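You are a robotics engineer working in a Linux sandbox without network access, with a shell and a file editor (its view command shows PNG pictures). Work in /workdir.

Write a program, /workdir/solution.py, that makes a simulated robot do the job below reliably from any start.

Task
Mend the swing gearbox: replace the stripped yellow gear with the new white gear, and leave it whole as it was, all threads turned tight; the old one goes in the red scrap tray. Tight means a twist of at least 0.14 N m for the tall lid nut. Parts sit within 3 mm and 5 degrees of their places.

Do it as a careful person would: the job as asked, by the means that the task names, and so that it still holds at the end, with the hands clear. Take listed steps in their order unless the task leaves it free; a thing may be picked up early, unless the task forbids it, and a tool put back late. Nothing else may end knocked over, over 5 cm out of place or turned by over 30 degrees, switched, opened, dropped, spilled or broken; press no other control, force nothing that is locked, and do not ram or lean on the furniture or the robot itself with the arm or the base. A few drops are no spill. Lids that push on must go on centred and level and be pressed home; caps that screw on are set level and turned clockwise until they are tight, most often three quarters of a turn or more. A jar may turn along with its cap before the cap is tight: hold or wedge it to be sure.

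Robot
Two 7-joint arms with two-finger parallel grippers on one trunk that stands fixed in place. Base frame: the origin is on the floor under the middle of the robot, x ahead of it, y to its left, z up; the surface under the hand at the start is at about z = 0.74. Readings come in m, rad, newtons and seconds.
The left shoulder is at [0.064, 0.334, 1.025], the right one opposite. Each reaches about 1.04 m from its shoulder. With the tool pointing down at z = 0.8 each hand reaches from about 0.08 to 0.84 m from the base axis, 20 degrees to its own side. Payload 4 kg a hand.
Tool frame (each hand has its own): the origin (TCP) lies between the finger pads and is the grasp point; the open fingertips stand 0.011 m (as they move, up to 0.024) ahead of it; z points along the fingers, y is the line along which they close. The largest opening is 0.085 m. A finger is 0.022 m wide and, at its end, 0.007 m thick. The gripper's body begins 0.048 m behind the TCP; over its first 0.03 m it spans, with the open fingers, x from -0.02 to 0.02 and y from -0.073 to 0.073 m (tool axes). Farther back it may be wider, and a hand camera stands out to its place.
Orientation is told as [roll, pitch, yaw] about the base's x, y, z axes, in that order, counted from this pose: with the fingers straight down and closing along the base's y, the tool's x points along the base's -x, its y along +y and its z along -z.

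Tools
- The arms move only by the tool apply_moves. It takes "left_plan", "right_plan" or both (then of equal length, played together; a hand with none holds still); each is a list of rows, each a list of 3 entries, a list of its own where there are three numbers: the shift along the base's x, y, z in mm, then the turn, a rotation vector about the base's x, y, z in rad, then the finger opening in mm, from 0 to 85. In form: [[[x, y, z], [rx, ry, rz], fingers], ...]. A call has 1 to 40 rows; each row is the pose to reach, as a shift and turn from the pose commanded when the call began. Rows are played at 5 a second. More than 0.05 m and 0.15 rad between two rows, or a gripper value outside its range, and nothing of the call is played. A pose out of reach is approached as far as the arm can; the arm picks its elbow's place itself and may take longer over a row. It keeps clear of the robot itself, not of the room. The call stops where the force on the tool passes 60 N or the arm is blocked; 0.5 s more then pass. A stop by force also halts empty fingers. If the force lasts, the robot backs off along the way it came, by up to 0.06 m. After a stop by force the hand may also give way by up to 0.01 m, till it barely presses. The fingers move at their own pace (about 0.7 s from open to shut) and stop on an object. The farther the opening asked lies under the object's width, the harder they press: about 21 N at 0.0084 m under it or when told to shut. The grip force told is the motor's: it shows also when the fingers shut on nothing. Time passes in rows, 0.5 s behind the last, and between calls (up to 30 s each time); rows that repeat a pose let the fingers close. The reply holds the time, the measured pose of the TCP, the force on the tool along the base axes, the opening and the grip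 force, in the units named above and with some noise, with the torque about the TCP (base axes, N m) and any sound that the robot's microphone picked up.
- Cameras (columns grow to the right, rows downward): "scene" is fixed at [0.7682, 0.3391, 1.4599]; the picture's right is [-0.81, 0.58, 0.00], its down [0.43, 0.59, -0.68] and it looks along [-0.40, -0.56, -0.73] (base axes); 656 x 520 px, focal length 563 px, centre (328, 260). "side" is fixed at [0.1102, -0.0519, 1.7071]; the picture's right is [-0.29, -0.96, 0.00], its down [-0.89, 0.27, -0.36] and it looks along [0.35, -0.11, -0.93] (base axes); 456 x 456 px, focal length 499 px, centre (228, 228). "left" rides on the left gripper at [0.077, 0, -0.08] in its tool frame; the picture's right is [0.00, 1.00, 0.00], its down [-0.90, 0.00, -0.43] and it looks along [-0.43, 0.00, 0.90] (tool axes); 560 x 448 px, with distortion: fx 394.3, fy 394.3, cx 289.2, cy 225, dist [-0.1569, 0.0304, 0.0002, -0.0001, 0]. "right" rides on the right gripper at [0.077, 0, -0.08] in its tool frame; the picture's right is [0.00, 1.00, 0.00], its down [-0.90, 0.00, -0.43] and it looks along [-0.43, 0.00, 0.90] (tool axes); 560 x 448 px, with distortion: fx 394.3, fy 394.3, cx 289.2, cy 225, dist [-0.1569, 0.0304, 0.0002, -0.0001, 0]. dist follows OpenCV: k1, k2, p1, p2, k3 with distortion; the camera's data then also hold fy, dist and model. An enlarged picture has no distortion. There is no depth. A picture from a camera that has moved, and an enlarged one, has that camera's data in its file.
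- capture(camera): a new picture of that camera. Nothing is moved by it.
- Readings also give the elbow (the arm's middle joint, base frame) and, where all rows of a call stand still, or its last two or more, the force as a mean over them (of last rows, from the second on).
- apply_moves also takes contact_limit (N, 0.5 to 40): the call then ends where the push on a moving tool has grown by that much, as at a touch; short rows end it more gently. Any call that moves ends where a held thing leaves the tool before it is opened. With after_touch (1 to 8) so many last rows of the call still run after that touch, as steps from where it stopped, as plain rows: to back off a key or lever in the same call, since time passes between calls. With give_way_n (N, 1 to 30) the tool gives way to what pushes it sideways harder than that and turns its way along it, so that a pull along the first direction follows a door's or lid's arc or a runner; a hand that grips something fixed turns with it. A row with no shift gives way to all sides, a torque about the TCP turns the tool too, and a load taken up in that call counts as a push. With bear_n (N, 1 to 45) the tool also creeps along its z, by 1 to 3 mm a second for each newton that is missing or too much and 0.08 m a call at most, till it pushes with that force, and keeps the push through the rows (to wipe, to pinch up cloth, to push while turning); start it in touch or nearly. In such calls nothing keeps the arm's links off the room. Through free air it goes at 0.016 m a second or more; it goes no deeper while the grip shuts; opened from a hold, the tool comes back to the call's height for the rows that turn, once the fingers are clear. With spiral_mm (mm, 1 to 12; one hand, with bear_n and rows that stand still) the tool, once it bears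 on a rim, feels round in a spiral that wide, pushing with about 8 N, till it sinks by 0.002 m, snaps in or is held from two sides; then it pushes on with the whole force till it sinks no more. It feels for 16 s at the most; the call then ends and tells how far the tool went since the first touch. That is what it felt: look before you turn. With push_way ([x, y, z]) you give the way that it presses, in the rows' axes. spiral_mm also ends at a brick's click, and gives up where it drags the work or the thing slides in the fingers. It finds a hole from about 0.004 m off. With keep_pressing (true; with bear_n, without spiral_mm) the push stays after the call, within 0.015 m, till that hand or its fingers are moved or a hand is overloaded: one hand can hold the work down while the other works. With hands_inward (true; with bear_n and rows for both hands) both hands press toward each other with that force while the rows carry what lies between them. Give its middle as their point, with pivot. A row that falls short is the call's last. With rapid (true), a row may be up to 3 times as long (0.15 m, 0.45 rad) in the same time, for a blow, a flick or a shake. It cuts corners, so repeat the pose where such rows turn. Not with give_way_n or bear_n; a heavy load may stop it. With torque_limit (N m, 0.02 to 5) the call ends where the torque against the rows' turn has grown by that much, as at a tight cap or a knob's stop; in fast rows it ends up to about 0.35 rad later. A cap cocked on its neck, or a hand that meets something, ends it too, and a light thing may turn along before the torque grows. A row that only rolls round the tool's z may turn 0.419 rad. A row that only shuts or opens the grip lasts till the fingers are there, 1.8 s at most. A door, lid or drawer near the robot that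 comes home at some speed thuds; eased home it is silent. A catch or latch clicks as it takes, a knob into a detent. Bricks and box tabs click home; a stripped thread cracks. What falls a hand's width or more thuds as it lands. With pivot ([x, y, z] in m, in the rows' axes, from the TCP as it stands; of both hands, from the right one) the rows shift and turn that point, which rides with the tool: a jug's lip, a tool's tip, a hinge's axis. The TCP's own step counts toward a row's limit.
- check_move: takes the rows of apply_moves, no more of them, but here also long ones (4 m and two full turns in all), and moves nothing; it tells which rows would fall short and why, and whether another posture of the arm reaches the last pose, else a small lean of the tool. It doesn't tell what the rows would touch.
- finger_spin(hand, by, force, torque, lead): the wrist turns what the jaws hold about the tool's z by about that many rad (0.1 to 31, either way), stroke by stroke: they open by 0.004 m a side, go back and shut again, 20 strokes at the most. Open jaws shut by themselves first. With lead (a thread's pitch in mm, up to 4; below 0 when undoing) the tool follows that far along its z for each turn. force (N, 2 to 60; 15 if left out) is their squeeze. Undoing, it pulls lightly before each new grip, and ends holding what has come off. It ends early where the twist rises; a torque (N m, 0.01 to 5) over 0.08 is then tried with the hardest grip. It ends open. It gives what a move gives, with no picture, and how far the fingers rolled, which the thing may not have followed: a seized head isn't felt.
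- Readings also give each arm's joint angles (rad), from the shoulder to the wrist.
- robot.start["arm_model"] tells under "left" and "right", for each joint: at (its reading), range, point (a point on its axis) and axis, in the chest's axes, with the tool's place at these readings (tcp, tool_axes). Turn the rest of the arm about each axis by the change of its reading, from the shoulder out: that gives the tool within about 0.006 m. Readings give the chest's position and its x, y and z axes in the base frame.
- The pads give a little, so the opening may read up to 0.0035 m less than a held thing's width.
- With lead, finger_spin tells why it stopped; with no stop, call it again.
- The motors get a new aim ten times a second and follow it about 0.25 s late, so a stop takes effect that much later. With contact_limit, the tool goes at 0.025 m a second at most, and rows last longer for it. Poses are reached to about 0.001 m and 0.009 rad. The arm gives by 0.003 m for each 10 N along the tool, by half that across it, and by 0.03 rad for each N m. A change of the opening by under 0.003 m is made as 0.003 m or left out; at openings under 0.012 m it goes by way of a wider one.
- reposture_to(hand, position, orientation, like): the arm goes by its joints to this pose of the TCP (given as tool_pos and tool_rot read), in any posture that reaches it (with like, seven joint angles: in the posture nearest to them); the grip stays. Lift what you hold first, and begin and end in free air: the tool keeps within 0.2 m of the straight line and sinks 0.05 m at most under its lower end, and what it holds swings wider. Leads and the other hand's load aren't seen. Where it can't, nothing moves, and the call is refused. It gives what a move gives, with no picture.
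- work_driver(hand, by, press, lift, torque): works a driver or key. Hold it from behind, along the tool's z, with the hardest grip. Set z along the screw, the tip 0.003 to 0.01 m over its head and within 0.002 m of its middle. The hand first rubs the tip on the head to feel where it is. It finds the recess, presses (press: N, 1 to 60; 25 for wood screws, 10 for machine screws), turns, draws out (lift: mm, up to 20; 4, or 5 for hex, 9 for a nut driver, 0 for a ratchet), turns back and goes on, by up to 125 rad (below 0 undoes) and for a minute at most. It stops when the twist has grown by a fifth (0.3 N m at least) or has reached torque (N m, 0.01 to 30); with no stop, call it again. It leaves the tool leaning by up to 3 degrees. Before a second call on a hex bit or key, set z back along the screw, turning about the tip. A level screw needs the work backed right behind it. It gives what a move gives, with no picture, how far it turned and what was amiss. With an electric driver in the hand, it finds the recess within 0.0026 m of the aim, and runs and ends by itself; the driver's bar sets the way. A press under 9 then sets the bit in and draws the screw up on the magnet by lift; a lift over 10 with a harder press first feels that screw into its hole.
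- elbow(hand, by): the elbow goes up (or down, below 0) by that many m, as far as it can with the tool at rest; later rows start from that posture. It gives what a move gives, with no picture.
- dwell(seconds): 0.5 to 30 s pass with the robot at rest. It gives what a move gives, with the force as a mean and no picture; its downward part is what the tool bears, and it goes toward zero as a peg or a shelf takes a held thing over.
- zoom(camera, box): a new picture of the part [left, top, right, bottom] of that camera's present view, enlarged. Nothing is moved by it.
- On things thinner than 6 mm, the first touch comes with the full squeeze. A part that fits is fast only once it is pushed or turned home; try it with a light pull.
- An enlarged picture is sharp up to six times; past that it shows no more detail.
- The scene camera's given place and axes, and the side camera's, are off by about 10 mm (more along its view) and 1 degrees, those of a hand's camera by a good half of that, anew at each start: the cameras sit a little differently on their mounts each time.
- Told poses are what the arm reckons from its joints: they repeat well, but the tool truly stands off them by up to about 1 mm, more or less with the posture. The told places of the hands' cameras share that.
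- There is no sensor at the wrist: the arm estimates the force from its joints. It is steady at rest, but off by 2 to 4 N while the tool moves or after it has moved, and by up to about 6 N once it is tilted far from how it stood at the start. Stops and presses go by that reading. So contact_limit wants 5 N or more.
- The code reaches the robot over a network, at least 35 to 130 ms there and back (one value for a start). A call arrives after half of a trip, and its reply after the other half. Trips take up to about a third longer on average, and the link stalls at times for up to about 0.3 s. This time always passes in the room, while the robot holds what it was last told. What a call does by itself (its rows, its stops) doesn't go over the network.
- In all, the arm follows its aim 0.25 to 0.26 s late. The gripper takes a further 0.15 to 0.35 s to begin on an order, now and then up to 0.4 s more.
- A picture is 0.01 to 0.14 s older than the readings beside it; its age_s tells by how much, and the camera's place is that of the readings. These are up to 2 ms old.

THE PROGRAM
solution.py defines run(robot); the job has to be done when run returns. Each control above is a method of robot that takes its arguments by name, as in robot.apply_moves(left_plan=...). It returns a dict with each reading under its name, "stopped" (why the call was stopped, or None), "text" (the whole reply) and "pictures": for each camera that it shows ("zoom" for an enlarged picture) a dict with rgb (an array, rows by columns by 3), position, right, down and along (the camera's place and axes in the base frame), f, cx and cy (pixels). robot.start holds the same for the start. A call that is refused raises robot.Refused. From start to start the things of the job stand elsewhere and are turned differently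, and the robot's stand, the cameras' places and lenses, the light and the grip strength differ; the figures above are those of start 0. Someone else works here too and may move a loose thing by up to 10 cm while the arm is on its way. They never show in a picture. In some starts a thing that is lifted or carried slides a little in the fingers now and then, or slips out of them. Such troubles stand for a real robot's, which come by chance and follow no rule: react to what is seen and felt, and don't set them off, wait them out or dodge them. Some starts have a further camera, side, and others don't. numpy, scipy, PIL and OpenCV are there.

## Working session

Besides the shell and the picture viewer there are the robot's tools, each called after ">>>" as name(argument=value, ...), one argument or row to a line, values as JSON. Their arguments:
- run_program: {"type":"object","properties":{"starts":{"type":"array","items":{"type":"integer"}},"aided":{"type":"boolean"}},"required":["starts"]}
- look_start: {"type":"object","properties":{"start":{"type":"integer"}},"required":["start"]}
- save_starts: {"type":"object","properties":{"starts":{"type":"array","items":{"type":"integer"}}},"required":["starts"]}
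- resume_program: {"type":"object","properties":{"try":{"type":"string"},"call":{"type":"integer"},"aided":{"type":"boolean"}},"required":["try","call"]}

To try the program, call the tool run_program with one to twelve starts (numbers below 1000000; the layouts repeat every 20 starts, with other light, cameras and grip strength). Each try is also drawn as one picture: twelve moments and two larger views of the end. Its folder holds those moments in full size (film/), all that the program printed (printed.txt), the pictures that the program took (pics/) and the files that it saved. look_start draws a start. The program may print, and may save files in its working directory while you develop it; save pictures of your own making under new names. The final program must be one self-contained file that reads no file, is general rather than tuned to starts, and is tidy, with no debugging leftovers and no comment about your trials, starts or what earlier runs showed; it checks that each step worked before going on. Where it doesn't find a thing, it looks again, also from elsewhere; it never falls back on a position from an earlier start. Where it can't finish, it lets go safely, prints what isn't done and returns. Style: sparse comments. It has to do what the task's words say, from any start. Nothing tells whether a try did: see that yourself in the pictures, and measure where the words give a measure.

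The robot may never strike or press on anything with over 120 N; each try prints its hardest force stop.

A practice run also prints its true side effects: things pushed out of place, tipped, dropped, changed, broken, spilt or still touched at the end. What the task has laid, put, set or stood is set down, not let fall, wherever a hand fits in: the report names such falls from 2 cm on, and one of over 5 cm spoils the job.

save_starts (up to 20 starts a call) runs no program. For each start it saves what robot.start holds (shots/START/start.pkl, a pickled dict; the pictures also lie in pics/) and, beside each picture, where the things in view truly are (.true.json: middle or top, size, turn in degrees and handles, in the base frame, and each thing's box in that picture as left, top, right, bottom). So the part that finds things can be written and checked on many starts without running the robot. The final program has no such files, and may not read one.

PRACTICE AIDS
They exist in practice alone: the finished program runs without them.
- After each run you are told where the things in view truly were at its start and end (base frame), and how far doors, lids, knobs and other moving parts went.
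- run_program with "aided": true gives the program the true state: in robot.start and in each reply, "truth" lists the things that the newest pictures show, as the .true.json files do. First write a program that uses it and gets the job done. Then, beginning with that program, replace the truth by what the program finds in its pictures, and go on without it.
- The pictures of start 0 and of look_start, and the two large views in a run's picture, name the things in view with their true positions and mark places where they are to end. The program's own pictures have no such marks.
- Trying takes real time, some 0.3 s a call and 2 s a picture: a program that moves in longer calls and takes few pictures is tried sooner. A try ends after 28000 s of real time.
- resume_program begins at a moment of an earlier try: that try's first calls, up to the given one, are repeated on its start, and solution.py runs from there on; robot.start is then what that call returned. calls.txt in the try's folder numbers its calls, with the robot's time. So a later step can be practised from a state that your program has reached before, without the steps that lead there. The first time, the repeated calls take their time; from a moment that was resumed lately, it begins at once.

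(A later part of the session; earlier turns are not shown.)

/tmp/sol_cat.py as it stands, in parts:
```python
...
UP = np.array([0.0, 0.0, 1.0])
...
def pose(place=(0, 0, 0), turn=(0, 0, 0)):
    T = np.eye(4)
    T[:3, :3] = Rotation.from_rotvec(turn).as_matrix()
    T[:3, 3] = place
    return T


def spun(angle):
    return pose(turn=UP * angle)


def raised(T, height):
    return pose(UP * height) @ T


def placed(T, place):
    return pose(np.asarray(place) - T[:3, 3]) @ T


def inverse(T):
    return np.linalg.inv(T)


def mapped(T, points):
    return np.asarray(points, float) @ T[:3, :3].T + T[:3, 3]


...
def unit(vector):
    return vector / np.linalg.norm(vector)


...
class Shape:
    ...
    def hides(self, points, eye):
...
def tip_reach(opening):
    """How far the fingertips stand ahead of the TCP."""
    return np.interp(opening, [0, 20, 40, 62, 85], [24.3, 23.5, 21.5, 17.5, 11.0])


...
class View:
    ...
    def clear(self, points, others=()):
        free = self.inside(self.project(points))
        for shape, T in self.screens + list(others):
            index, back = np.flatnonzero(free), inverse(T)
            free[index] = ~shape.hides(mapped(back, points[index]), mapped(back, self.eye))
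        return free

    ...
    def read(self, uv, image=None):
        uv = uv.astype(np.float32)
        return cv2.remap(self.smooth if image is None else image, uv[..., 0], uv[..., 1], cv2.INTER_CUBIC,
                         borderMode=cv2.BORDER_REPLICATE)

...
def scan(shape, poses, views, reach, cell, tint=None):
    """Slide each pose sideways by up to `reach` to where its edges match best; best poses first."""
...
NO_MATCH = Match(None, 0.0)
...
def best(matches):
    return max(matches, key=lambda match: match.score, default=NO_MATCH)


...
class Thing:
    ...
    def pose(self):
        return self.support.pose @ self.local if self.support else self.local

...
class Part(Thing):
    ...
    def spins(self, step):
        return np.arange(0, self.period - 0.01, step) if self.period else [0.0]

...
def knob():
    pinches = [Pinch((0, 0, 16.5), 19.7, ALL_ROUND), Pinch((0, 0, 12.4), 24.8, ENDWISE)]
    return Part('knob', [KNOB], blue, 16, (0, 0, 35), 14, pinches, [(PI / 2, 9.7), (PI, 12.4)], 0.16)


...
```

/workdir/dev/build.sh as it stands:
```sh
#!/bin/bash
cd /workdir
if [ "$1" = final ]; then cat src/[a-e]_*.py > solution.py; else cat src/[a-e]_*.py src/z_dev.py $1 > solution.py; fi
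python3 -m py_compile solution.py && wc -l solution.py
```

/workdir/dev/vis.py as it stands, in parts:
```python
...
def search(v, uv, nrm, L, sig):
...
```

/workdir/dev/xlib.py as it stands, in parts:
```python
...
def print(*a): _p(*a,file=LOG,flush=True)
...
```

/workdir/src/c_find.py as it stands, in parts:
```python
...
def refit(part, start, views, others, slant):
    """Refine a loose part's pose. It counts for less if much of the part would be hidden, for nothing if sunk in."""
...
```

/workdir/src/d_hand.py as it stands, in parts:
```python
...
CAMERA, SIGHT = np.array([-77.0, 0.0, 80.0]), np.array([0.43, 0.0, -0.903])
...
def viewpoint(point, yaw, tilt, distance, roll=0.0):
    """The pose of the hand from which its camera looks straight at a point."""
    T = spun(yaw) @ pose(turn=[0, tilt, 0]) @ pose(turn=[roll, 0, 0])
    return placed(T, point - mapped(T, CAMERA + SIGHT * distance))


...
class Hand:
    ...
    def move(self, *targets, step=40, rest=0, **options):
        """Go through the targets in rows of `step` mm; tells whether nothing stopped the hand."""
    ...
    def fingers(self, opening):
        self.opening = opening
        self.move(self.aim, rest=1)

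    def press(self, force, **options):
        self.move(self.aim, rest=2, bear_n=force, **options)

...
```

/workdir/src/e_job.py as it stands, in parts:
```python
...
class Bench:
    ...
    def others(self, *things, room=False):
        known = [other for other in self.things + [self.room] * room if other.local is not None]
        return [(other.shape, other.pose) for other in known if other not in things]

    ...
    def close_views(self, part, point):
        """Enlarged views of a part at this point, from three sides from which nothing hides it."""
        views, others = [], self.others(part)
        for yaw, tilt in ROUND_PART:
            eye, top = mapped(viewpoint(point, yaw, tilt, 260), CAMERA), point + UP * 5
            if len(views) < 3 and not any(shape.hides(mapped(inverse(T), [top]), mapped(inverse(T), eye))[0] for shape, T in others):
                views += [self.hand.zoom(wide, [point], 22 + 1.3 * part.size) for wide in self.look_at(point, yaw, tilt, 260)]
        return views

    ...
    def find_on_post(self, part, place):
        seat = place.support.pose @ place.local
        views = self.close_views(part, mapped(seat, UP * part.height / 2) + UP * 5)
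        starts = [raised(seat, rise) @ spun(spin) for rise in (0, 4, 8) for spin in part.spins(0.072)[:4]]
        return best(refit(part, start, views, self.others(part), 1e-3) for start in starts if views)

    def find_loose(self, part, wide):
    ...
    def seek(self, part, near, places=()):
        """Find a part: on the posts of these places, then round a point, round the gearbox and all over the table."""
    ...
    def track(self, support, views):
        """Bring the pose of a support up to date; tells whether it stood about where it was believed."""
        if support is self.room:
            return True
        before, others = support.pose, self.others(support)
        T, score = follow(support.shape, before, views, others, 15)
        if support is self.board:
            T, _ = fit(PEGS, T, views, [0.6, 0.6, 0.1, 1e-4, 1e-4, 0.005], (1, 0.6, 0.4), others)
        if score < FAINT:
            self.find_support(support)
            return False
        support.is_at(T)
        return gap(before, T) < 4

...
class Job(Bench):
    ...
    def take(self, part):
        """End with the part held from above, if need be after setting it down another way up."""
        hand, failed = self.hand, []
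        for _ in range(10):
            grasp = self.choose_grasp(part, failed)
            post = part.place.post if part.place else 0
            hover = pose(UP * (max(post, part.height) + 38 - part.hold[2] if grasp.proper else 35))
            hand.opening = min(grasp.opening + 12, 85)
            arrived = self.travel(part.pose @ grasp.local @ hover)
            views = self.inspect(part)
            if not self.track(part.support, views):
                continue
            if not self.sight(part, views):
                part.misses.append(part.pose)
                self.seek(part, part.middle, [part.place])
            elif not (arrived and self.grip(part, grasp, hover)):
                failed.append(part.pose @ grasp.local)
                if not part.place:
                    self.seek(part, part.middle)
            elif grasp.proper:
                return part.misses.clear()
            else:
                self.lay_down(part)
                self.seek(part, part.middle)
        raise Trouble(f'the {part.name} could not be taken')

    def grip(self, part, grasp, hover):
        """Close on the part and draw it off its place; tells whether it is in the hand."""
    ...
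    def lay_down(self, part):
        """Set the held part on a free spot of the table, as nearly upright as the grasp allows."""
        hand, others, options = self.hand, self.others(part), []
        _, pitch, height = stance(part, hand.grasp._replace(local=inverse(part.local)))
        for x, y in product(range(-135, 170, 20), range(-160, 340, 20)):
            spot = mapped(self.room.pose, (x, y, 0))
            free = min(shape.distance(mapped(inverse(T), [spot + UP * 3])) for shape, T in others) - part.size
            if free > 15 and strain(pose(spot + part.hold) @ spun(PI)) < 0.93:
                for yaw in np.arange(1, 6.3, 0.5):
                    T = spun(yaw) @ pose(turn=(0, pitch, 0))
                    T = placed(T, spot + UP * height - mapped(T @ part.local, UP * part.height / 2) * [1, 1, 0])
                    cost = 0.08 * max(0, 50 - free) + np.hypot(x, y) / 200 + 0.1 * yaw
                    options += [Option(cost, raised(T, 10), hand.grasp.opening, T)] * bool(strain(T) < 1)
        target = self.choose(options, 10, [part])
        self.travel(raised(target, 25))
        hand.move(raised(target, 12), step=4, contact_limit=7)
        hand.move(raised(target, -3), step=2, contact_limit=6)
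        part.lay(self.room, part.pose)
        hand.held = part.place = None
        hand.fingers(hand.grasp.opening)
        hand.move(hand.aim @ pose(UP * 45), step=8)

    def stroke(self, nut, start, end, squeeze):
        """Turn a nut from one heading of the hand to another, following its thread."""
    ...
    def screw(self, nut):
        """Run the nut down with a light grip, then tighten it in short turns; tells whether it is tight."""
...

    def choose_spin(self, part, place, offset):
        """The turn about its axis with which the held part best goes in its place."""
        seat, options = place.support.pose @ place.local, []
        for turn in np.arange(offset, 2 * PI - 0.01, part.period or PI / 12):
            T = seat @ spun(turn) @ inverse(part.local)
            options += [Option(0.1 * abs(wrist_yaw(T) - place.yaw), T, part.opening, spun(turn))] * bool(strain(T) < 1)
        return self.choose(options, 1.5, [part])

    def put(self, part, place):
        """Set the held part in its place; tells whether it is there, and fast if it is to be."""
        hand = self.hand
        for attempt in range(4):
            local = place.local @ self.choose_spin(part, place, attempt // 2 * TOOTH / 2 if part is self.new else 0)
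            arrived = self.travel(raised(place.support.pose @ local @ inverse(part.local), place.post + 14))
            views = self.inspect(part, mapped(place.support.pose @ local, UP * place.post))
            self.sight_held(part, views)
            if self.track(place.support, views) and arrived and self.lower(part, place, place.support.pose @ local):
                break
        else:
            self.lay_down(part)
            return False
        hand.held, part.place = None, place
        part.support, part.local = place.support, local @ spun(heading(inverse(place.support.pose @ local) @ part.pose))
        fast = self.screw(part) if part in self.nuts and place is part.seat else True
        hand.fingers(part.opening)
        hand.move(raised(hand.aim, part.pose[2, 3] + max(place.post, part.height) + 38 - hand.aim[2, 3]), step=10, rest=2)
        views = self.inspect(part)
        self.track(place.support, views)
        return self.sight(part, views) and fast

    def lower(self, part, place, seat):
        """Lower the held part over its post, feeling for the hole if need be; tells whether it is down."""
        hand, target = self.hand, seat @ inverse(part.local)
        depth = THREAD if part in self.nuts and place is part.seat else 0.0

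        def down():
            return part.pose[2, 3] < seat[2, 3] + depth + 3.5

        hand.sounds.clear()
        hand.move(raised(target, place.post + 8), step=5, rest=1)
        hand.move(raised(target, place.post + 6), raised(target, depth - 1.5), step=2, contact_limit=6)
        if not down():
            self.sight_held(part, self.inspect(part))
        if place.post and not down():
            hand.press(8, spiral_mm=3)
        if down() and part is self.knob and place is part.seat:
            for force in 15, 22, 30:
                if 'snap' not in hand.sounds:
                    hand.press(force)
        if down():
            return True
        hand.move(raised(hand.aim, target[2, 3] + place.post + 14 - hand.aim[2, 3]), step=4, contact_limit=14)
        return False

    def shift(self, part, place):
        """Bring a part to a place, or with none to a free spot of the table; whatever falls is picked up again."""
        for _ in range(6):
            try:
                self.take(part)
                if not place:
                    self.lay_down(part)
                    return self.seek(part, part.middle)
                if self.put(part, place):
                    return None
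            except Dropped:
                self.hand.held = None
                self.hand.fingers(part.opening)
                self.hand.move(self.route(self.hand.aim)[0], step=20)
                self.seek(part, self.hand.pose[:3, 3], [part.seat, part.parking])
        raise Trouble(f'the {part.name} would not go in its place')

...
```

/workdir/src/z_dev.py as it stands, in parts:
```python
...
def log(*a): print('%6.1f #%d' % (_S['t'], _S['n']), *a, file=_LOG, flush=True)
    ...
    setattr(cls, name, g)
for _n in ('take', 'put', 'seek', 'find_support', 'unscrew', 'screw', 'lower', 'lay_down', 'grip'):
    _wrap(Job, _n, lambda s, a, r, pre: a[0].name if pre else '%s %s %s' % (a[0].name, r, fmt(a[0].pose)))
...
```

View /tmp/m.png

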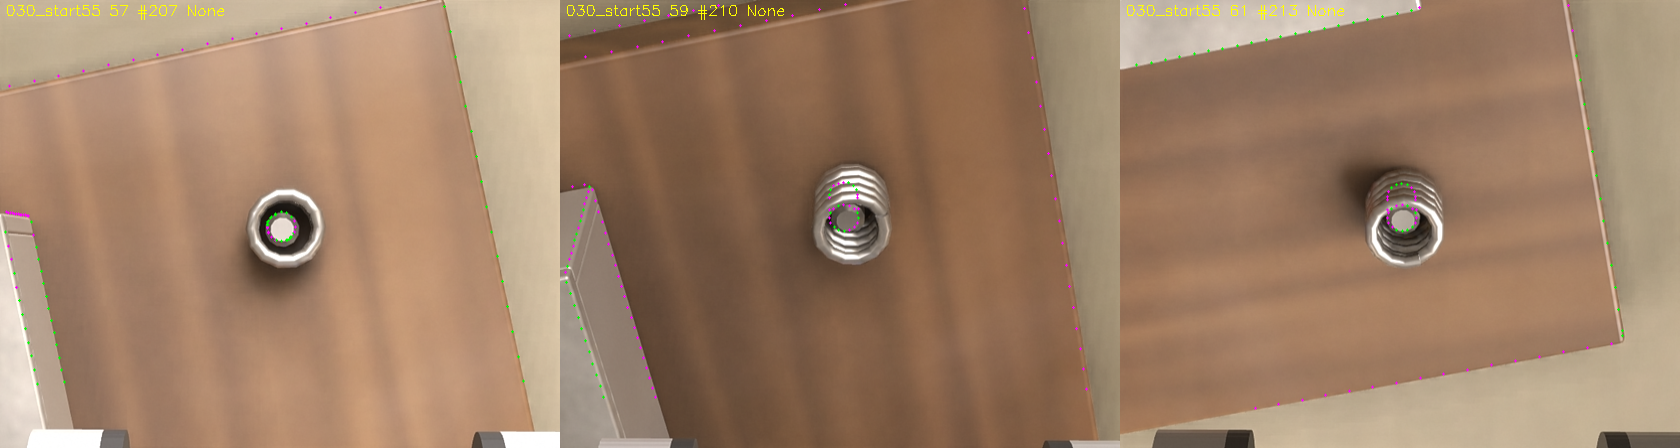

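```bash
cd /workdir; for r in 40 41 49 55; do tac runs/030_start$r/log.txt | sed '/ lower knob$/q' | tac | grep -v " fit \|look \|track" | sed -E 's/ +/ /g; s/ ey.*q7 -?[0-9.]+//' | cut -c1-230| head -12; echo; done
```

```text
 858.0 #373 lower knob
 860.0 #374 TRUE blue swing knob (0.389, -0.151, 0.871) -90.0 0
 860.0 #374 apply_ 3 [ 389.5 -150.8 893.8] [-0.002, 0.002, 3.136] F [ 0.2 -1.5 1.8] Tz -0.18 w20.1 g25
 863.2 #375 TRUE blue swing knob (0.389, -0.15, 0.853) -90.0 0
 863.2 #375 apply_ 12 {'contact_limit': 6} [ 389.6 -150.4 875.6] [-0.002, 0.004, 3.136] F [ 0.8 -0.5 2.4] Tz -0.19 w20.1 g25 stopped in row 12 (right hand): TOUCH lies on the row's line, as far along as the tool got
 864.4 #376 TRUE blue swing knob (0.39, -0.15, 0.852) -90.0 0
 864.4 #376 apply_ 3 {'bear_n': 15} [ 389.8 -150.2 875.3] [-0.006, 0.005, 3.136] F [-0.8 -0.7 15. ] Tz -0.19 w20.1 g25
 865.6 #377 TRUE blue swing knob (0.39, -0.15, 0.851) -90.0 0
 865.6 #377 apply_ 3 {'bear_n': 22} [ 390. -150.3 874.4] [-0.006, 0.005, 3.136] F [-2.2 -2.7 21.1] Tz -0.28 w20.1 g25 heard: snap
 865.6 #377 -> lower knob True [ 390.26 -150.17 839.16] r[0.002, -0.002, -0.004]
 867.4 #378 apply_ 2 [ 389.9 -150.3 874.4] [-0.004, 0.007, 3.137] F [ 0.6 -0.5 2.1] Tz -0.21 w33.7 g0
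 869.0 #379 apply_ 5 [ 389.8 -151.1 892.2] [0.0, 0.001, -3.138] F [ 0.6 -0.9 1.1] Tz -0.17 w33.7 g0

 978.2 #433 lower knob
 980.1 #434 TRUE blue swing knob (0.39, -0.15, 0.871) -90.0 1
 980.1 #434 apply_ 3 [ 390.2 -150.9 893.3] [0.007, -0.005, -3.141] F [-0.3 1. 0.7] Tz 0.03 w20.0 g26
 983.3 #435 TRUE blue swing knob (0.39, -0.15, 0.853) -90.0 1
 983.3 #435 apply_ 12 {'contact_limit': 6} [ 390.1 -150.9 875.7] [0.007, -0.005, -3.141] F [0. 0.3 1.9] Tz -0.12 w20.0 g26 stopped in row 12 (right hand): TOUCH lies on the row's line, as far along as the tool got
 984.5 #436 TRUE blue swing knob (0.39, -0.15, 0.852) -90.0 0
 984.5 #436 apply_ 3 {'bear_n': 15} [ 390.3 -150.8 875.4] [0.007, -0.003, -3.141] F [-2. -1.5 15. ] Tz -0.14 w20.0 g25
 985.6 #437 TRUE blue swing knob (0.39, -0.15, 0.851) -90.0 0
 985.6 #437 apply_ 3 {'bear_n': 22} [ 390.4 -151. 873.9] [0.005, -0.002, -3.142] F [-2.8 -2.3 20.2] Tz -0.06 w20.0 g25 heard: snap
 985.6 #437 -> lower knob True [ 389.83 -151.36 838.79] r[-0.003, 0.001, 0.0]
 987.4 #438 apply_ 2 [ 390.4 -151. 873.9] [0.005, -0.003, -3.142] F [ 0.8 -0.1 -0.4] Tz -0.11 w33.5 g0
 989.0 #439 apply_ 5 [ 390. -151.5 892.8] [0.005, -0.003, -3.142] F [ 0.5 -0.4 -0.8] Tz -0.04 w33.5 g0

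1034.4 #482 lower knob
1036.2 #483 TRUE blue swing knob (0.389, -0.15, 0.87) -107.0 0
1036.2 #483 apply_ 3 [ 390.5 -149.8 892.6] [0.003, 0.005, -3.124] F [-2.9 1.7 -1.2] Tz 0.02 w19.5 g20
1039.2 #484 TRUE blue swing knob (0.39, -0.15, 0.853) -107.0 0
1039.2 #484 apply_ 12 {'contact_limit': 6} [ 390.9 -149.6 875.3] [0.003, 0.005, -3.124] F [-1.6 1. 1. ] Tz 0.01 w19.5 g20 stopped in row 12 (right hand): TOUCH lies on the row's line, as far along as the tool got
1040.4 #485 TRUE blue swing knob (0.39, -0.15, 0.852) -107.0 0
1040.4 #485 apply_ 3 {'bear_n': 15} [ 391.2 -149.5 874.9] [0.0, 0.008, -3.126] F [-4.1 0. 15.8] Tz 0.01 w19.5 g20
1041.5 #486 TRUE blue swing knob (0.39, -0.15, 0.851) -107.0 0
1041.5 #486 apply_ 3 {'bear_n': 22} [ 391.3 -149.9 872.9] [0.0, 0.008, -3.126] F [-5.2 -0.6 19.1] Tz -0.02 w19.5 g21 heard: snap
1041.5 #486 -> lower knob True [ 391.32 -149.6 838.28] r[0.001, -0.004, 0.01]
1043.3 #487 apply_ 2 [ 391.3 -149.8 872.9] [0.0, 0.008, -3.126] F [-1.9 2.1 1.1] Tz -0.02 w34.4 g0
1044.8 #488 apply_ 5 [ 390.8 -150.1 893.2] [0.0, 0.01, -3.126] F [-1.5 1.9 0.4] Tz -0.21 w34.4 g0

 945.4 #436 lower knob
 947.5 #437 TRUE blue swing knob (0.389, -0.15, 0.87) -90.0 0
 947.5 #437 apply_ 3 [ 390. -150.8 893.4] [-0.005, 0.0, -3.138] F [ 1.5 -0.1 0. ] Tz 0.09 w20.0 g28
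 950.6 #438 TRUE blue swing knob (0.39, -0.151, 0.853) -90.0 0
 950.6 #438 apply_ 12 {'contact_limit': 6} [ 390.7 -150.9 875.6] [-0.003, 0.0, -3.138] F [ 0.8 -0.8 1.6] Tz 0.11 w20.0 g28 stopped in row 12 (right hand): TOUCH lies on the row's line, as far along as the tool got
 951.8 #439 TRUE blue swing knob (0.39, -0.15, 0.852) -90.0 0
 951.8 #439 apply_ 3 {'bear_n': 15} [ 391.1 -150.6 875.4] [-0.007, 0.003, -3.14] F [-1.3 -1.7 14. ] Tz 0.13 w20.0 g28
 953.0 #440 TRUE blue swing knob (0.39, -0.15, 0.851) -90.0 0
 953.0 #440 apply_ 3 {'bear_n': 22} [ 390.7 -150.8 874.4] [-0.007, 0.002, -3.138] F [-3.4 -2.6 21.1] Tz 0.07 w20.0 g27 heard: snap
 953.0 #440 -> lower knob True [ 390.1 -150.55 839.17] r[0.003, 0.001, 0.004]
 954.6 #441 apply_ 2 [ 390.7 -150.8 874.4] [-0.005, 0.001, -3.138] F [ 0. -0.2 -0.4] Tz 0.04 w33.5 g0
 956.2 #442 apply_ 5 [ 389.8 -151.3 892. ] [-0.005, 0.001, -3.138] F [ 0.4 -1.5 -1.2] Tz -0.09 w33.5 g0
```

```bash
cd /workdir; python3 - <<'E'
def sub(f,a,b):
    s=open(f).read(); assert s.count(a)==1,(f,a,s.count(a)); open(f,'w').write(s.replace(a,b))
f='src/e_job.py'
sub(f,"""            eye, top = mapped(viewpoint(point, yaw, tilt, 260), CAMERA), point + UP * 5
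            if len(views) < 3 and not any(shape.hides(mapped(inverse(T), [top]), mapped(inverse(T), eye))[0] for shape, T in others):
""","""            eye = mapped(viewpoint(point, yaw, tilt, 260), CAMERA)
            front = point + UP * 4 + unit(eye - point) * 12
            hidden = any(shape.hides(mapped(inverse(T), [front]), mapped(inverse(T), eye))[0] for shape, T in others)
            if len(views) < 3 and not hidden:
""")
sub(f,"""        starts = [raised(seat, rise) @ spun(spin) for rise in (0, 4, 8) for spin in part.spins(0.072)[:4]]
        return best(refit(part, start, views, self.others(part), 1e-3) for start in starts if views)
""","""        if not views:
            return NO_MATCH
        starts = [scan(part.shape, [raised(seat, rise) @ spun(spin) for spin in part.spins(0.072)[:4]], views, 3, part.size / 25)[0]
                  for rise in (0, 4, 8)]
        return best(refit(part, start, views, self.others(part), 1e-3) for start in starts)
""")
sub(f,"""        \"\"\"End with the part held from above, if need be after setting it down another way up.\"\"\"
        hand, failed = self.hand, []
        for _ in range(10):""","""        \"\"\"Pick a part up, from above if it stands free.\"\"\"
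        hand, failed = self.hand, []
        for _ in range(8):""")
sub(f,"""            elif not (arrived and self.grip(part, grasp, hover)):
                failed.append(part.pose @ grasp.local)
                if not part.place:
                    self.seek(part, part.middle)
            elif grasp.proper:
                return part.misses.clear()
            else:
                self.lay_down(part)
                self.seek(part, part.middle)
""","""            elif arrived and self.grip(part, grasp, hover):
                return part.misses.clear()
            else:
                failed.append(part.pose @ grasp.local)
                if not part.place:
                    self.seek(part, part.middle)
""")
sub(f,"""        hand.move(hand.aim @ pose(UP * 45), step=8)

""","""        hand.move(hand.aim @ pose(UP * 45), step=8)

""")
sub(f,"""        for _ in range(6):
            try:
                self.take(part)
                if not place:
                    self.lay_down(part)
                    return self.seek(part, part.middle)
                if self.put(part, place):
                    return None
""","""        for _ in range(10):
            try:
                self.take(part)
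                if place and self.hand.grasp.proper and self.put(part, place):
                    return
                if self.hand.held:
                    self.lay_down(part)
                    self.seek(part, part.middle)
                if not place:
                    return
""")
sub(f,"""        else:
            self.lay_down(part)
            return False
""","""        else:
            return False
""")
sub(f,"""        fast = self.screw(part) if part in self.nuts and place is part.seat else True
        hand.fingers(part.opening)
""","""        fast = True
        if place is part.seat and part in (self.knob, *self.nuts):
            fast = self.push_home(part) if part is self.knob else self.screw(part)
        hand.fingers(part.opening)
""")
sub(f,"""        if down() and part is self.knob and place is part.seat:
            for force in 15, 22, 30:
                if 'snap' not in hand.sounds:
                    hand.press(force)
""","")
sub(f,"""    def choose_spin(self""","""    def push_home(self, knob):
        \"\"\"Press on the knob's top with shut fingers; tells whether it snapped in.\"\"\"
        hand = self.hand
        top = placed(hand.aim, mapped(knob.pose, UP * (knob.height + tip_reach(0))))
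        hand.fingers(knob.opening)
        hand.move(raised(top, 10), step=10)
        hand.fingers(0)
        hand.move(raised(top, -3), step=2, contact_limit=6)
        for force in 26, 36:
            if 'snap' not in hand.sounds:
                hand.press(force)
        hand.move(raised(top, 10), step=10)
        return 'snap' in hand.sounds

    def choose_spin(self""")
sub('src/z_dev.py',"'lay_down', 'grip')","'lay_down', 'grip', 'push_home')")
E
dev/build.sh
```

```text
1441 solution.py
```

>>> run_program(
  starts=[45,48,50,42,43,44,57,58],
  aided=true,
)

```text
start 45: the program ran to its end; ended at 1000 s after 430 calls; force stops 0; side effects: none; picture: runs/033_start45/film.png
truly, at the start (base frame, m): new white gear middle [0.259, -0.259, 0.75], turned -43.0 degrees; gearbox lid middle [0.39, -0.257, 0.816], turned -90.0 degrees; tall lid nut middle [0.39, -0.208, 0.822], turned -90.0 degrees; tall lid nut middle [0.39, -0.306, 0.822], turned -90.0 degrees; blue swing knob middle [0.39, -0.25, 0.851], turned -90.0 degrees; scrap top [0.308, -0.426, 0.744], turned -70.0 degrees; gearbox leaflet middle [0.675, -0.164, 0.873], turned -89.0 degrees; table fan motor middle [0.439, -0.247, 0.795], turned -90.0 degrees; gearbox parts board middle [0.355, -0.065, 0.75], turned -90.0 degrees; red scrap tray middle [0.308, -0.426, 0.754], turned -70.0 degrees
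truly, at the end (base frame, m): new white gear middle [0.39, -0.251, 0.802], turned -24.0 degrees; gearbox lid middle [0.39, -0.258, 0.816], turned -90.0 degrees; tall lid nut middle [0.39, -0.208, 0.822], turned -74.0 degrees; tall lid nut middle [0.39, -0.306, 0.822], turned -68.0 degrees; blue swing knob middle [0.39, -0.25, 0.851], turned -90.0 degrees; stripped yellow gear middle [0.327, -0.418, 0.754], turned -2.0 degrees; scrap top [0.308, -0.426, 0.744], turned -70.0 degrees; table fan motor middle [0.439, -0.247, 0.795], turned -90.0 degrees; gearbox parts board middle [0.355, -0.066, 0.75], turned -90.0 degrees; gearbox leaflet middle [0.675, -0.164, 0.873], turned -89.0 degrees; red scrap tray middle [0.308, -0.426, 0.754], turned -70.0 degrees; red work shorts middle [0.437, 0.295, 0.767], its own corners (two of the hem, then the upper outer ends) [[0.48, 0.257, 0.741], [0.475, 0.384, 0.741], [0.478, 0.325, 0.753], [0.526, 0.295, 0.741]], the middle of its top edge [0.461, 0.436, 0.774], 24% lying open
The gearbox is mended and the old gear is in the tray.
t=1000 elbow -0.42 calls 430

start 48: the program ran to its end; ended at 954 s after 433 calls; force stops 0; side effects: none; picture: runs/033_start48/film.png
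truly, at the start (base frame, m): new white gear middle [0.565, 0.09, 0.762], turned -43.0 degrees; gearbox lid middle [0.39, -0.157, 0.816], turned -90.0 degrees; tall lid nut middle [0.39, -0.108, 0.822], turned -90.0 degrees; tall lid nut middle [0.39, -0.206, 0.822], turned -90.0 degrees; blue swing knob middle [0.39, -0.15, 0.851], turned -90.0 degrees; scrap top [0.439, -0.316, 0.744], turned -79.0 degrees; red scrap tray middle [0.439, -0.316, 0.754], turned -79.0 degrees; gearbox parts board middle [0.464, 0.077, 0.75], turned -59.0 degrees; gearbox leaflet middle [0.723, -0.125, 0.873], turned -93.0 degrees; table fan motor middle [0.439, -0.147, 0.795], turned -90.0 degrees
truly, at the end (base frame, m): new white gear middle [0.39, -0.151, 0.802], turned -41.0 degrees; gearbox lid middle [0.39, -0.158, 0.816], turned -90.0 degrees; tall lid nut middle [0.39, -0.109, 0.822], turned 1.0 degrees; tall lid nut middle [0.39, -0.207, 0.822], turned -4.0 degrees; blue swing knob middle [0.39, -0.151, 0.851], turned -106.0 degrees; stripped yellow gear middle [0.456, -0.312, 0.754], turned 6.0 degrees; scrap top [0.439, -0.316, 0.744], turned -79.0 degrees; table fan motor middle [0.439, -0.147, 0.795], turned -90.0 degrees; red scrap tray middle [0.439, -0.316, 0.754], turned -79.0 degrees; gearbox parts board middle [0.464, 0.077, 0.75], turned -59.0 degrees; gearbox leaflet middle [0.723, -0.125, 0.873], turned -93.0 degrees; red work shorts middle [0.437, 0.395, 0.767], its own corners (two of the hem, then the upper outer ends) [[0.48, 0.357, 0.741], [0.475, 0.484, 0.741], [0.478, 0.425, 0.753], [0.526, 0.395, 0.741]], the middle of its top edge [0.461, 0.536, 0.774], 24% lying open
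The gearbox is mended and the old gear is in the tray.
t=954 elbow -0.40 calls 433

start 50: the program ran to its end; ended at 937 s after 417 calls; force stops 0; side effects: none; picture: runs/033_start50/film.png
truly, at the start (base frame, m): new white gear middle [0.281, 0.013, 0.762], turned -148.0 degrees; gearbox lid middle [0.39, -0.207, 0.816], turned -90.0 degrees; tall lid nut middle [0.39, -0.158, 0.822], turned -90.0 degrees; tall lid nut middle [0.39, -0.256, 0.822], turned -90.0 degrees; blue swing knob middle [0.39, -0.2, 0.851], turned -90.0 degrees; scrap top [0.359, -0.409, 0.744], turned -85.0 degrees; gearbox parts board middle [0.359, -0.015, 0.75], turned -106.0 degrees; red scrap tray middle [0.359, -0.409, 0.754], turned -85.0 degrees; table fan motor middle [0.439, -0.197, 0.795], turned -90.0 degrees; gearbox leaflet middle [0.728, -0.215, 0.873], turned -94.0 degrees
truly, at the end (base frame, m): new white gear middle [0.39, -0.2, 0.802], turned -156.0 degrees; gearbox lid middle [0.39, -0.207, 0.816], turned -90.0 degrees; tall lid nut middle [0.39, -0.158, 0.822], turned 12.0 degrees; tall lid nut middle [0.39, -0.256, 0.822], turned 5.0 degrees; blue swing knob middle [0.39, -0.2, 0.851], turned -90.0 degrees; stripped yellow gear middle [0.394, -0.406, 0.754], turned -1.0 degrees; scrap top [0.359, -0.409, 0.744], turned -85.0 degrees; table fan motor middle [0.439, -0.197, 0.795], turned -90.0 degrees; gearbox parts board middle [0.359, -0.016, 0.75], turned -107.0 degrees; gearbox leaflet middle [0.728, -0.215, 0.873], turned -94.0 degrees; red scrap tray middle [0.359, -0.409, 0.754], turned -85.0 degrees; red work shorts middle [0.437, 0.345, 0.767], its own corners (two of the hem, then the upper outer ends) [[0.48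, 0.307, 0.741], [0.475, 0.434, 0.741], [0.478, 0.375, 0.753], [0.526, 0.345, 0.741]], the middle of its top edge [0.461, 0.486, 0.774], 24% lying open
The gearbox is mended and the old gear is in the tray.
t=937 elbow -0.35 calls 417

start 42: the program ran to its end; ended at 1021 s after 442 calls; force stops 0; side effects: none; picture: runs/033_start42/film.png
truly, at the start (base frame, m): new white gear middle [0.347, 0.011, 0.757], turned 45.0 degrees; gearbox lid middle [0.39, -0.157, 0.816], turned -90.0 degrees; tall lid nut middle [0.39, -0.108, 0.822], turned -90.0 degrees; tall lid nut middle [0.39, -0.206, 0.822], turned -90.0 degrees; blue swing knob middle [0.39, -0.15, 0.851], turned -90.0 degrees; scrap top [0.383, -0.32, 0.744], turned -95.0 degrees; gearbox leaflet middle [0.676, -0.033, 0.873], turned -89.0 degrees; red scrap tray middle [0.383, -0.32, 0.754], turned -95.0 degrees; table fan motor middle [0.439, -0.147, 0.795], turned -90.0 degrees; gearbox parts board middle [0.444, 0.066, 0.75], turned -80.0 degrees
truly, at the end (base frame, m): new white gear middle [0.39, -0.15, 0.802], turned 41.0 degrees; gearbox lid middle [0.389, -0.158, 0.817], turned -90.0 degrees; tall lid nut middle [0.39, -0.108, 0.822], turned 25.0 degrees; tall lid nut middle [0.39, -0.206, 0.822], turned 54.0 degrees; blue swing knob middle [0.39, -0.15, 0.851], turned -90.0 degrees; stripped yellow gear middle [0.35, -0.316, 0.754], turned 5.0 degrees; scrap top [0.383, -0.32, 0.744], turned -95.0 degrees; table fan motor middle [0.439, -0.147, 0.795], turned -90.0 degrees; red scrap tray middle [0.383, -0.32, 0.754], turned -95.0 degrees; gearbox parts board middle [0.444, 0.066, 0.75], turned -80.0 degrees; gearbox leaflet middle [0.676, -0.033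, 0.873], turned -89.0 degrees; red work shorts middle [0.437, 0.395, 0.767], its own corners (two of the hem, then the upper outer ends) [[0.48, 0.357, 0.741], [0.475, 0.484, 0.741], [0.477, 0.425, 0.753], [0.526, 0.395, 0.741]], the middle of its top edge [0.461, 0.536, 0.774], 24% lying open
The gearbox is mended and the old gear is in the tray.
t=1021 elbow -0.41 calls 442

start 43: the program ran to its end; ended at 967 s after 426 calls; force stops 0; side effects: none; picture: runs/033_start43/film.png
truly, at the start (base frame, m): new white gear middle [0.332, 0.106, 0.758], turned 44.0 degrees; gearbox lid middle [0.39, -0.157, 0.816], turned -90.0 degrees; tall lid nut middle [0.39, -0.108, 0.822], turned -90.0 degrees; tall lid nut middle [0.39, -0.206, 0.822], turned -90.0 degrees; blue swing knob middle [0.39, -0.15, 0.851], turned -90.0 degrees; scrap top [0.344, -0.333, 0.744], turned -116.0 degrees; table fan motor middle [0.439, -0.147, 0.795], turned -90.0 degrees; gearbox parts board middle [0.422, 0.052, 0.75], turned -113.0 degrees; red scrap tray middle [0.344, -0.333, 0.754], turned -116.0 degrees; gearbox leaflet middle [0.718, -0.091, 0.873], turned -83.0 degrees
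truly, at the end (base frame, m): new white gear middle [0.39, -0.15, 0.802], turned 10.0 degrees; gearbox lid middle [0.39, -0.158, 0.816], turned -91.0 degrees; tall lid nut middle [0.39, -0.108, 0.822], turned 4.0 degrees; tall lid nut middle [0.39, -0.206, 0.822], turned 2.0 degrees; blue swing knob middle [0.39, -0.15, 0.851], turned -90.0 degrees; stripped yellow gear middle [0.345, -0.333, 0.754], turned 2.0 degrees; scrap top [0.344, -0.333, 0.744], turned -116.0 degrees; table fan motor middle [0.439, -0.147, 0.795], turned -90.0 degrees; gearbox parts board middle [0.422, 0.052, 0.75], turned -113.0 degrees; red scrap tray middle [0.344, -0.333, 0.754], turned -116.0 degrees; gearbox leaflet middle [0.718, -0.091, 0.873], turned -83.0 degrees; red work shorts middle [0.437, 0.395, 0.767], its own corners (two of the hem, then the upper outer ends) [[0.48, 0.357, 0.741], [0.475, 0.484, 0.741], [0.477, 0.425, 0.753], [0.526, 0.395, 0.741]], the middle of its top edge [0.461, 0.536, 0.774], 24% lying open
The gearbox is mended and the old gear is in the tray.
t=967 elbow -0.41 calls 426

start 44: the program ran to its end; ended at 979 s after 427 calls; force stops 0; side effects: none; picture: runs/033_start44/film.png
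truly, at the start (base frame, m): new white gear middle [0.251, 0.055, 0.757], turned 151.0 degrees; gearbox lid middle [0.39, -0.157, 0.816], turned -90.0 degrees; tall lid nut middle [0.39, -0.108, 0.822], turned -90.0 degrees; tall lid nut middle [0.39, -0.206, 0.822], turned -90.0 degrees; blue swing knob middle [0.39, -0.15, 0.851], turned -90.0 degrees; scrap top [0.349, -0.318, 0.744], turned -117.0 degrees; table fan motor middle [0.439, -0.147, 0.795], turned -90.0 degrees; gearbox parts board middle [0.36, 0.067, 0.75], turned -102.0 degrees; red scrap tray middle [0.349, -0.318, 0.754], turned -117.0 degrees; gearbox leaflet middle [0.71, -0.158, 0.873], turned -92.0 degrees
truly, at the end (base frame, m): new white gear middle [0.39, -0.15, 0.802], turned 107.0 degrees; gearbox lid middle [0.39, -0.157, 0.816], turned -90.0 degrees; tall lid nut middle [0.39, -0.108, 0.822], turned -80.0 degrees; tall lid nut middle [0.39, -0.206, 0.822], turned -9.0 degrees; blue swing knob middle [0.39, -0.15, 0.851], turned -90.0 degrees; stripped yellow gear middle [0.348, -0.318, 0.754], turned 1.0 degrees; scrap top [0.349, -0.318, 0.744], turned -117.0 degrees; table fan motor middle [0.439, -0.147, 0.795], turned -90.0 degrees; red scrap tray middle [0.349, -0.318, 0.754], turned -117.0 degrees; gearbox parts board middle [0.36, 0.067, 0.75], turned -102.0 degrees; gearbox leaflet middle [0.71, -0.158, 0.873], turned -92.0 degrees; red work shorts middle [0.437, 0.395, 0.767], its own corners (two of the hem, then the upper outer ends) [[0.48, 0.357, 0.741], [0.475, 0.484, 0.741], [0.477, 0.425, 0.753], [0.526, 0.395, 0.741]], the middle of its top edge [0.461, 0.536, 0.774], 24% lying open
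The gearbox is mended and the old gear is in the tray.
t=979 elbow -0.43 calls 427

start 57: the program ran to its end; ended at 959 s after 419 calls; force stops 0; side effects: none; picture: runs/033_start57/film.png
truly, at the start (base frame, m): new white gear middle [0.369, 0.039, 0.756], turned 90.0 degrees; gearbox lid middle [0.39, -0.157, 0.816], turned -90.0 degrees; tall lid nut middle [0.39, -0.108, 0.822], turned -90.0 degrees; tall lid nut middle [0.39, -0.206, 0.822], turned -90.0 degrees; blue swing knob middle [0.39, -0.15, 0.851], turned -90.0 degrees; scrap top [0.494, -0.312, 0.744], turned -108.0 degrees; table fan motor middle [0.439, -0.147, 0.795], turned -90.0 degrees; gearbox leaflet middle [0.747, -0.138, 0.873], turned -94.0 degrees; red scrap tray middle [0.494, -0.312, 0.754], turned -108.0 degrees; gearbox parts board middle [0.453, 0.099, 0.75], turned -102.0 degrees
truly, at the end (base frame, m): new white gear middle [0.39, -0.15, 0.802], turned 9.0 degrees; gearbox lid middle [0.39, -0.157, 0.816], turned -90.0 degrees; tall lid nut middle [0.39, -0.108, 0.822], turned -8.0 degrees; tall lid nut middle [0.39, -0.206, 0.822], turned -6.0 degrees; blue swing knob middle [0.39, -0.15, 0.851], turned -90.0 degrees; stripped yellow gear middle [0.478, -0.306, 0.754], turned 8.0 degrees; scrap top [0.494, -0.312, 0.744], turned -108.0 degrees; table fan motor middle [0.439, -0.147, 0.795], turned -90.0 degrees; red scrap tray middle [0.494, -0.312, 0.754], turned -108.0 degrees; gearbox parts board middle [0.452, 0.099, 0.75], turned -102.0 degrees; gearbox leaflet middle [0.747, -0.138, 0.873], turned -94.0 degrees; red work shorts middle [0.437, 0.395, 0.767], its own corners (two of the hem, then the upper outer ends) [[0.48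, 0.357, 0.741], [0.475, 0.484, 0.741], [0.478, 0.425, 0.753], [0.526, 0.395, 0.741]], the middle of its top edge [0.461, 0.536, 0.774], 24% lying open
The gearbox is mended and the old gear is in the tray.
t=959 elbow -0.40 calls 419

start 58: the program ran to its end; ended at 956 s after 430 calls; force stops 0; side effects: none; picture: runs/033_start58/film.png
truly, at the start (base frame, m): new white gear middle [0.277, 0.098, 0.757], turned -152.0 degrees; gearbox lid middle [0.39, -0.157, 0.816], turned -90.0 degrees; tall lid nut middle [0.39, -0.108, 0.822], turned -90.0 degrees; tall lid nut middle [0.39, -0.206, 0.822], turned -90.0 degrees; blue swing knob middle [0.39, -0.15, 0.851], turned -90.0 degrees; scrap top [0.393, -0.339, 0.744], turned -93.0 degrees; table fan motor middle [0.439, -0.147, 0.795], turned -90.0 degrees; gearbox parts board middle [0.382, 0.1, 0.75], turned -93.0 degrees; red scrap tray middle [0.393, -0.339, 0.754], turned -93.0 degrees; gearbox leaflet middle [0.661, -0.129, 0.873], turned -96.0 degrees
truly, at the end (base frame, m): new white gear middle [0.39, -0.151, 0.802], turned 139.0 degrees; gearbox lid middle [0.39, -0.158, 0.817], turned -90.0 degrees; tall lid nut middle [0.39, -0.108, 0.822], turned -45.0 degrees; tall lid nut middle [0.39, -0.206, 0.822], turned -13.0 degrees; blue swing knob middle [0.39, -0.15, 0.851], turned -90.0 degrees; stripped yellow gear middle [0.359, -0.338, 0.754], turned 8.0 degrees; scrap top [0.393, -0.339, 0.744], turned -93.0 degrees; table fan motor middle [0.439, -0.147, 0.795], turned -90.0 degrees; gearbox leaflet middle [0.661, -0.129, 0.873], turned -96.0 degrees; red scrap tray middle [0.393, -0.339, 0.754], turned -93.0 degrees; gearbox parts board middle [0.382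, 0.101, 0.75], turned -93.0 degrees; red work shorts middle [0.437, 0.395, 0.767], its own corners (two of the hem, then the upper outer ends) [[0.48, 0.357, 0.741], [0.475, 0.484, 0.741], [0.477, 0.425, 0.753], [0.526, 0.395, 0.741]], the middle of its top edge [0.461, 0.536, 0.774], 24% lying open
The gearbox is mended and the old gear is in the tray.
t=956 elbow -0.43 calls 430
```

```bash
cd /workdir; cat > dev/dg.py <<'E'
import sys,re,glob
import numpy as np
for pat in sys.argv[1:]:
  for d in sorted(glob.glob('/workdir/runs/%s*'%pat)):
    try: L=open(d+'/log.txt').read().split('\n')
    except OSError: continue
    ev=[]; was=None; cur=''; spins=[]; fs=[]
    for l in L:
        m=re.match(r'\s*([\d.]+) #(\d+) (.*)',l)
        if not m:
            if 'Error' in l: ev.append(l[:100])
            continue
        n,s=m.group(2),re.sub(r'\s+',' ',m.group(3)).strip()
        if s.startswith(('put ','take ')): cur=s
        if 'left the tool' in s: ev.append(f'#{n} DROP[{cur}]')
        if s.startswith('seek') and int(n)>30 and 'new gear' not in s: ev.append(f'#{n} {s}')
        if s.startswith('-> seek') : ev.append(f'#{n} found {s.split("None")[1][:60]}') if int(n)>80 else None
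        if s.startswith('-> find_loose') and float(re.search(r' (\d\.\d\d) ',s).group(1))<0.45: ev.append(f'#{n} weak {s[14:34]}')
        if re.match(r'-> (grip|put|lower|unscrew|screw|sight|track|push_home) .*False',s): ev.append(f'#{n} {s[3:].split("False")[0]}NO')
        if s.startswith('lay_down') and int(n)>70: ev.append(f'#{n} {s}')
        if 'spiral_mm' in s:
            t=re.search(r'first touch: (\[.*?\])',s); ev.append(f'#{n} spiral[{cur[4:]}]'+(str([round(x*1000,1) for x in eval(t.group(1))]) if t else ''))
        if s.startswith('sight_held'): was=np.array(re.search(r'was \[(.*?)\]',s).group(1).split(),float)
        if s.startswith('-> sight_held'):
            now=np.array(re.search(r'local \[(.*?)\]',s).group(1).split(),float)
            if np.abs(now-was).max()>1.2: ev.append(f'#{n} slid[{cur[4:]}]{(now-was).round(1)}')
        if s.startswith('CHECK'): ev.append(f'#{n} check') if not ev or 'check' not in ev[-1] else None
        if s.startswith('repost') and int(n)>3: ev.append(f'#{n} repost')
        if s.startswith('finger'): fs.append(('S' if 'rose' in s else '-')+re.search(r"'torque': 0?([\d.]+)",s).group(1))
        if s.startswith('-> screw'): fs.append('|')
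        if s.startswith('find_support') and int(n)>30: ev.append(f'#{n} {s}')
        if 'heard:' in s and not re.search('heard: (pop|snap)$',s): ev.append(f'#{n} '+s[s.index('heard:'):][:30])
        if 'stopped in row' in s and 'TOUCH' not in s and 'spiral' not in s and 'left the tool' not in s: ev.append(f'#{n} '+s[s.index('stopped in'):][:80])
        if s.startswith('-> choose_grasp') and (float(s.split('clr')[1])<0.3 or 'False' in s): ev.append(f'#{n} grasp{s[15:].split("hand")[0]}{s[s.index("proper"):]}')
    print(d.split('/')[-1],' '.join(fs)); print('   ','; '.join(ev))
E
python3 dev/dg.py 033
```

```text
033_start42 S.18 S.21 S.25 | S.18 S.21 S.25 |
    #38 weak new gear 0.43 [353.6; #40 check; #50 sight new gear NO; #52 repost; #73 lay_down new gear; #92 found  [ 274.13 -149.92 740.54] r[0.0, 0.0, -0.065]
033_start43 S.18 S.21 S.25 | S.18 S.21 S.25 |
    #40 check; #272 spiral[spring][0.4, -0.8, 0.0]; #295 spiral[lid][-0.4, -0.6, -0.2]
033_start44 S.18 S.21 S.25 | S.18 S.21 S.25 |
    #40 check; #250 repost
033_start45 S.18 -.21 -.25 | S.18 S.21 -.25 |
    #31 repost; #186 slid[spring][ 0.1 -0.2 -2.1]; #213 grasp new gear proper False clr 1.0; #221 lay_down new gear; #240 found  [ 454.58 -390.54 740.41] r[0.0, -0.0, 0.179]; #419 spiral[knob][-0.9, 0.6, 0.3]
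033_start48 S.18 S.21 -.25 | S.18 S.21 -.25 |
    #40 grasp new gear proper True clr 0.0; #69 weak new gear 0.28 [ 274.; #83 found  [ 273.85 -151.01 740.57] r[0.0, 0.0, 0.196]
033_start50 S.18 -.21 -.25 | S.18 -.21 -.25 |
    #204 slid[spring][ 0.   0.  -1.6]; #284 slid[lid][-0.2 -0.  -5.4]
033_start57 S.18 S.21 S.25 | S.18 S.21 S.25 |
    #51 repost
033_start58 S.18 -.21 -.25 | S.18 -.21 -.25 |
    #40 check
```

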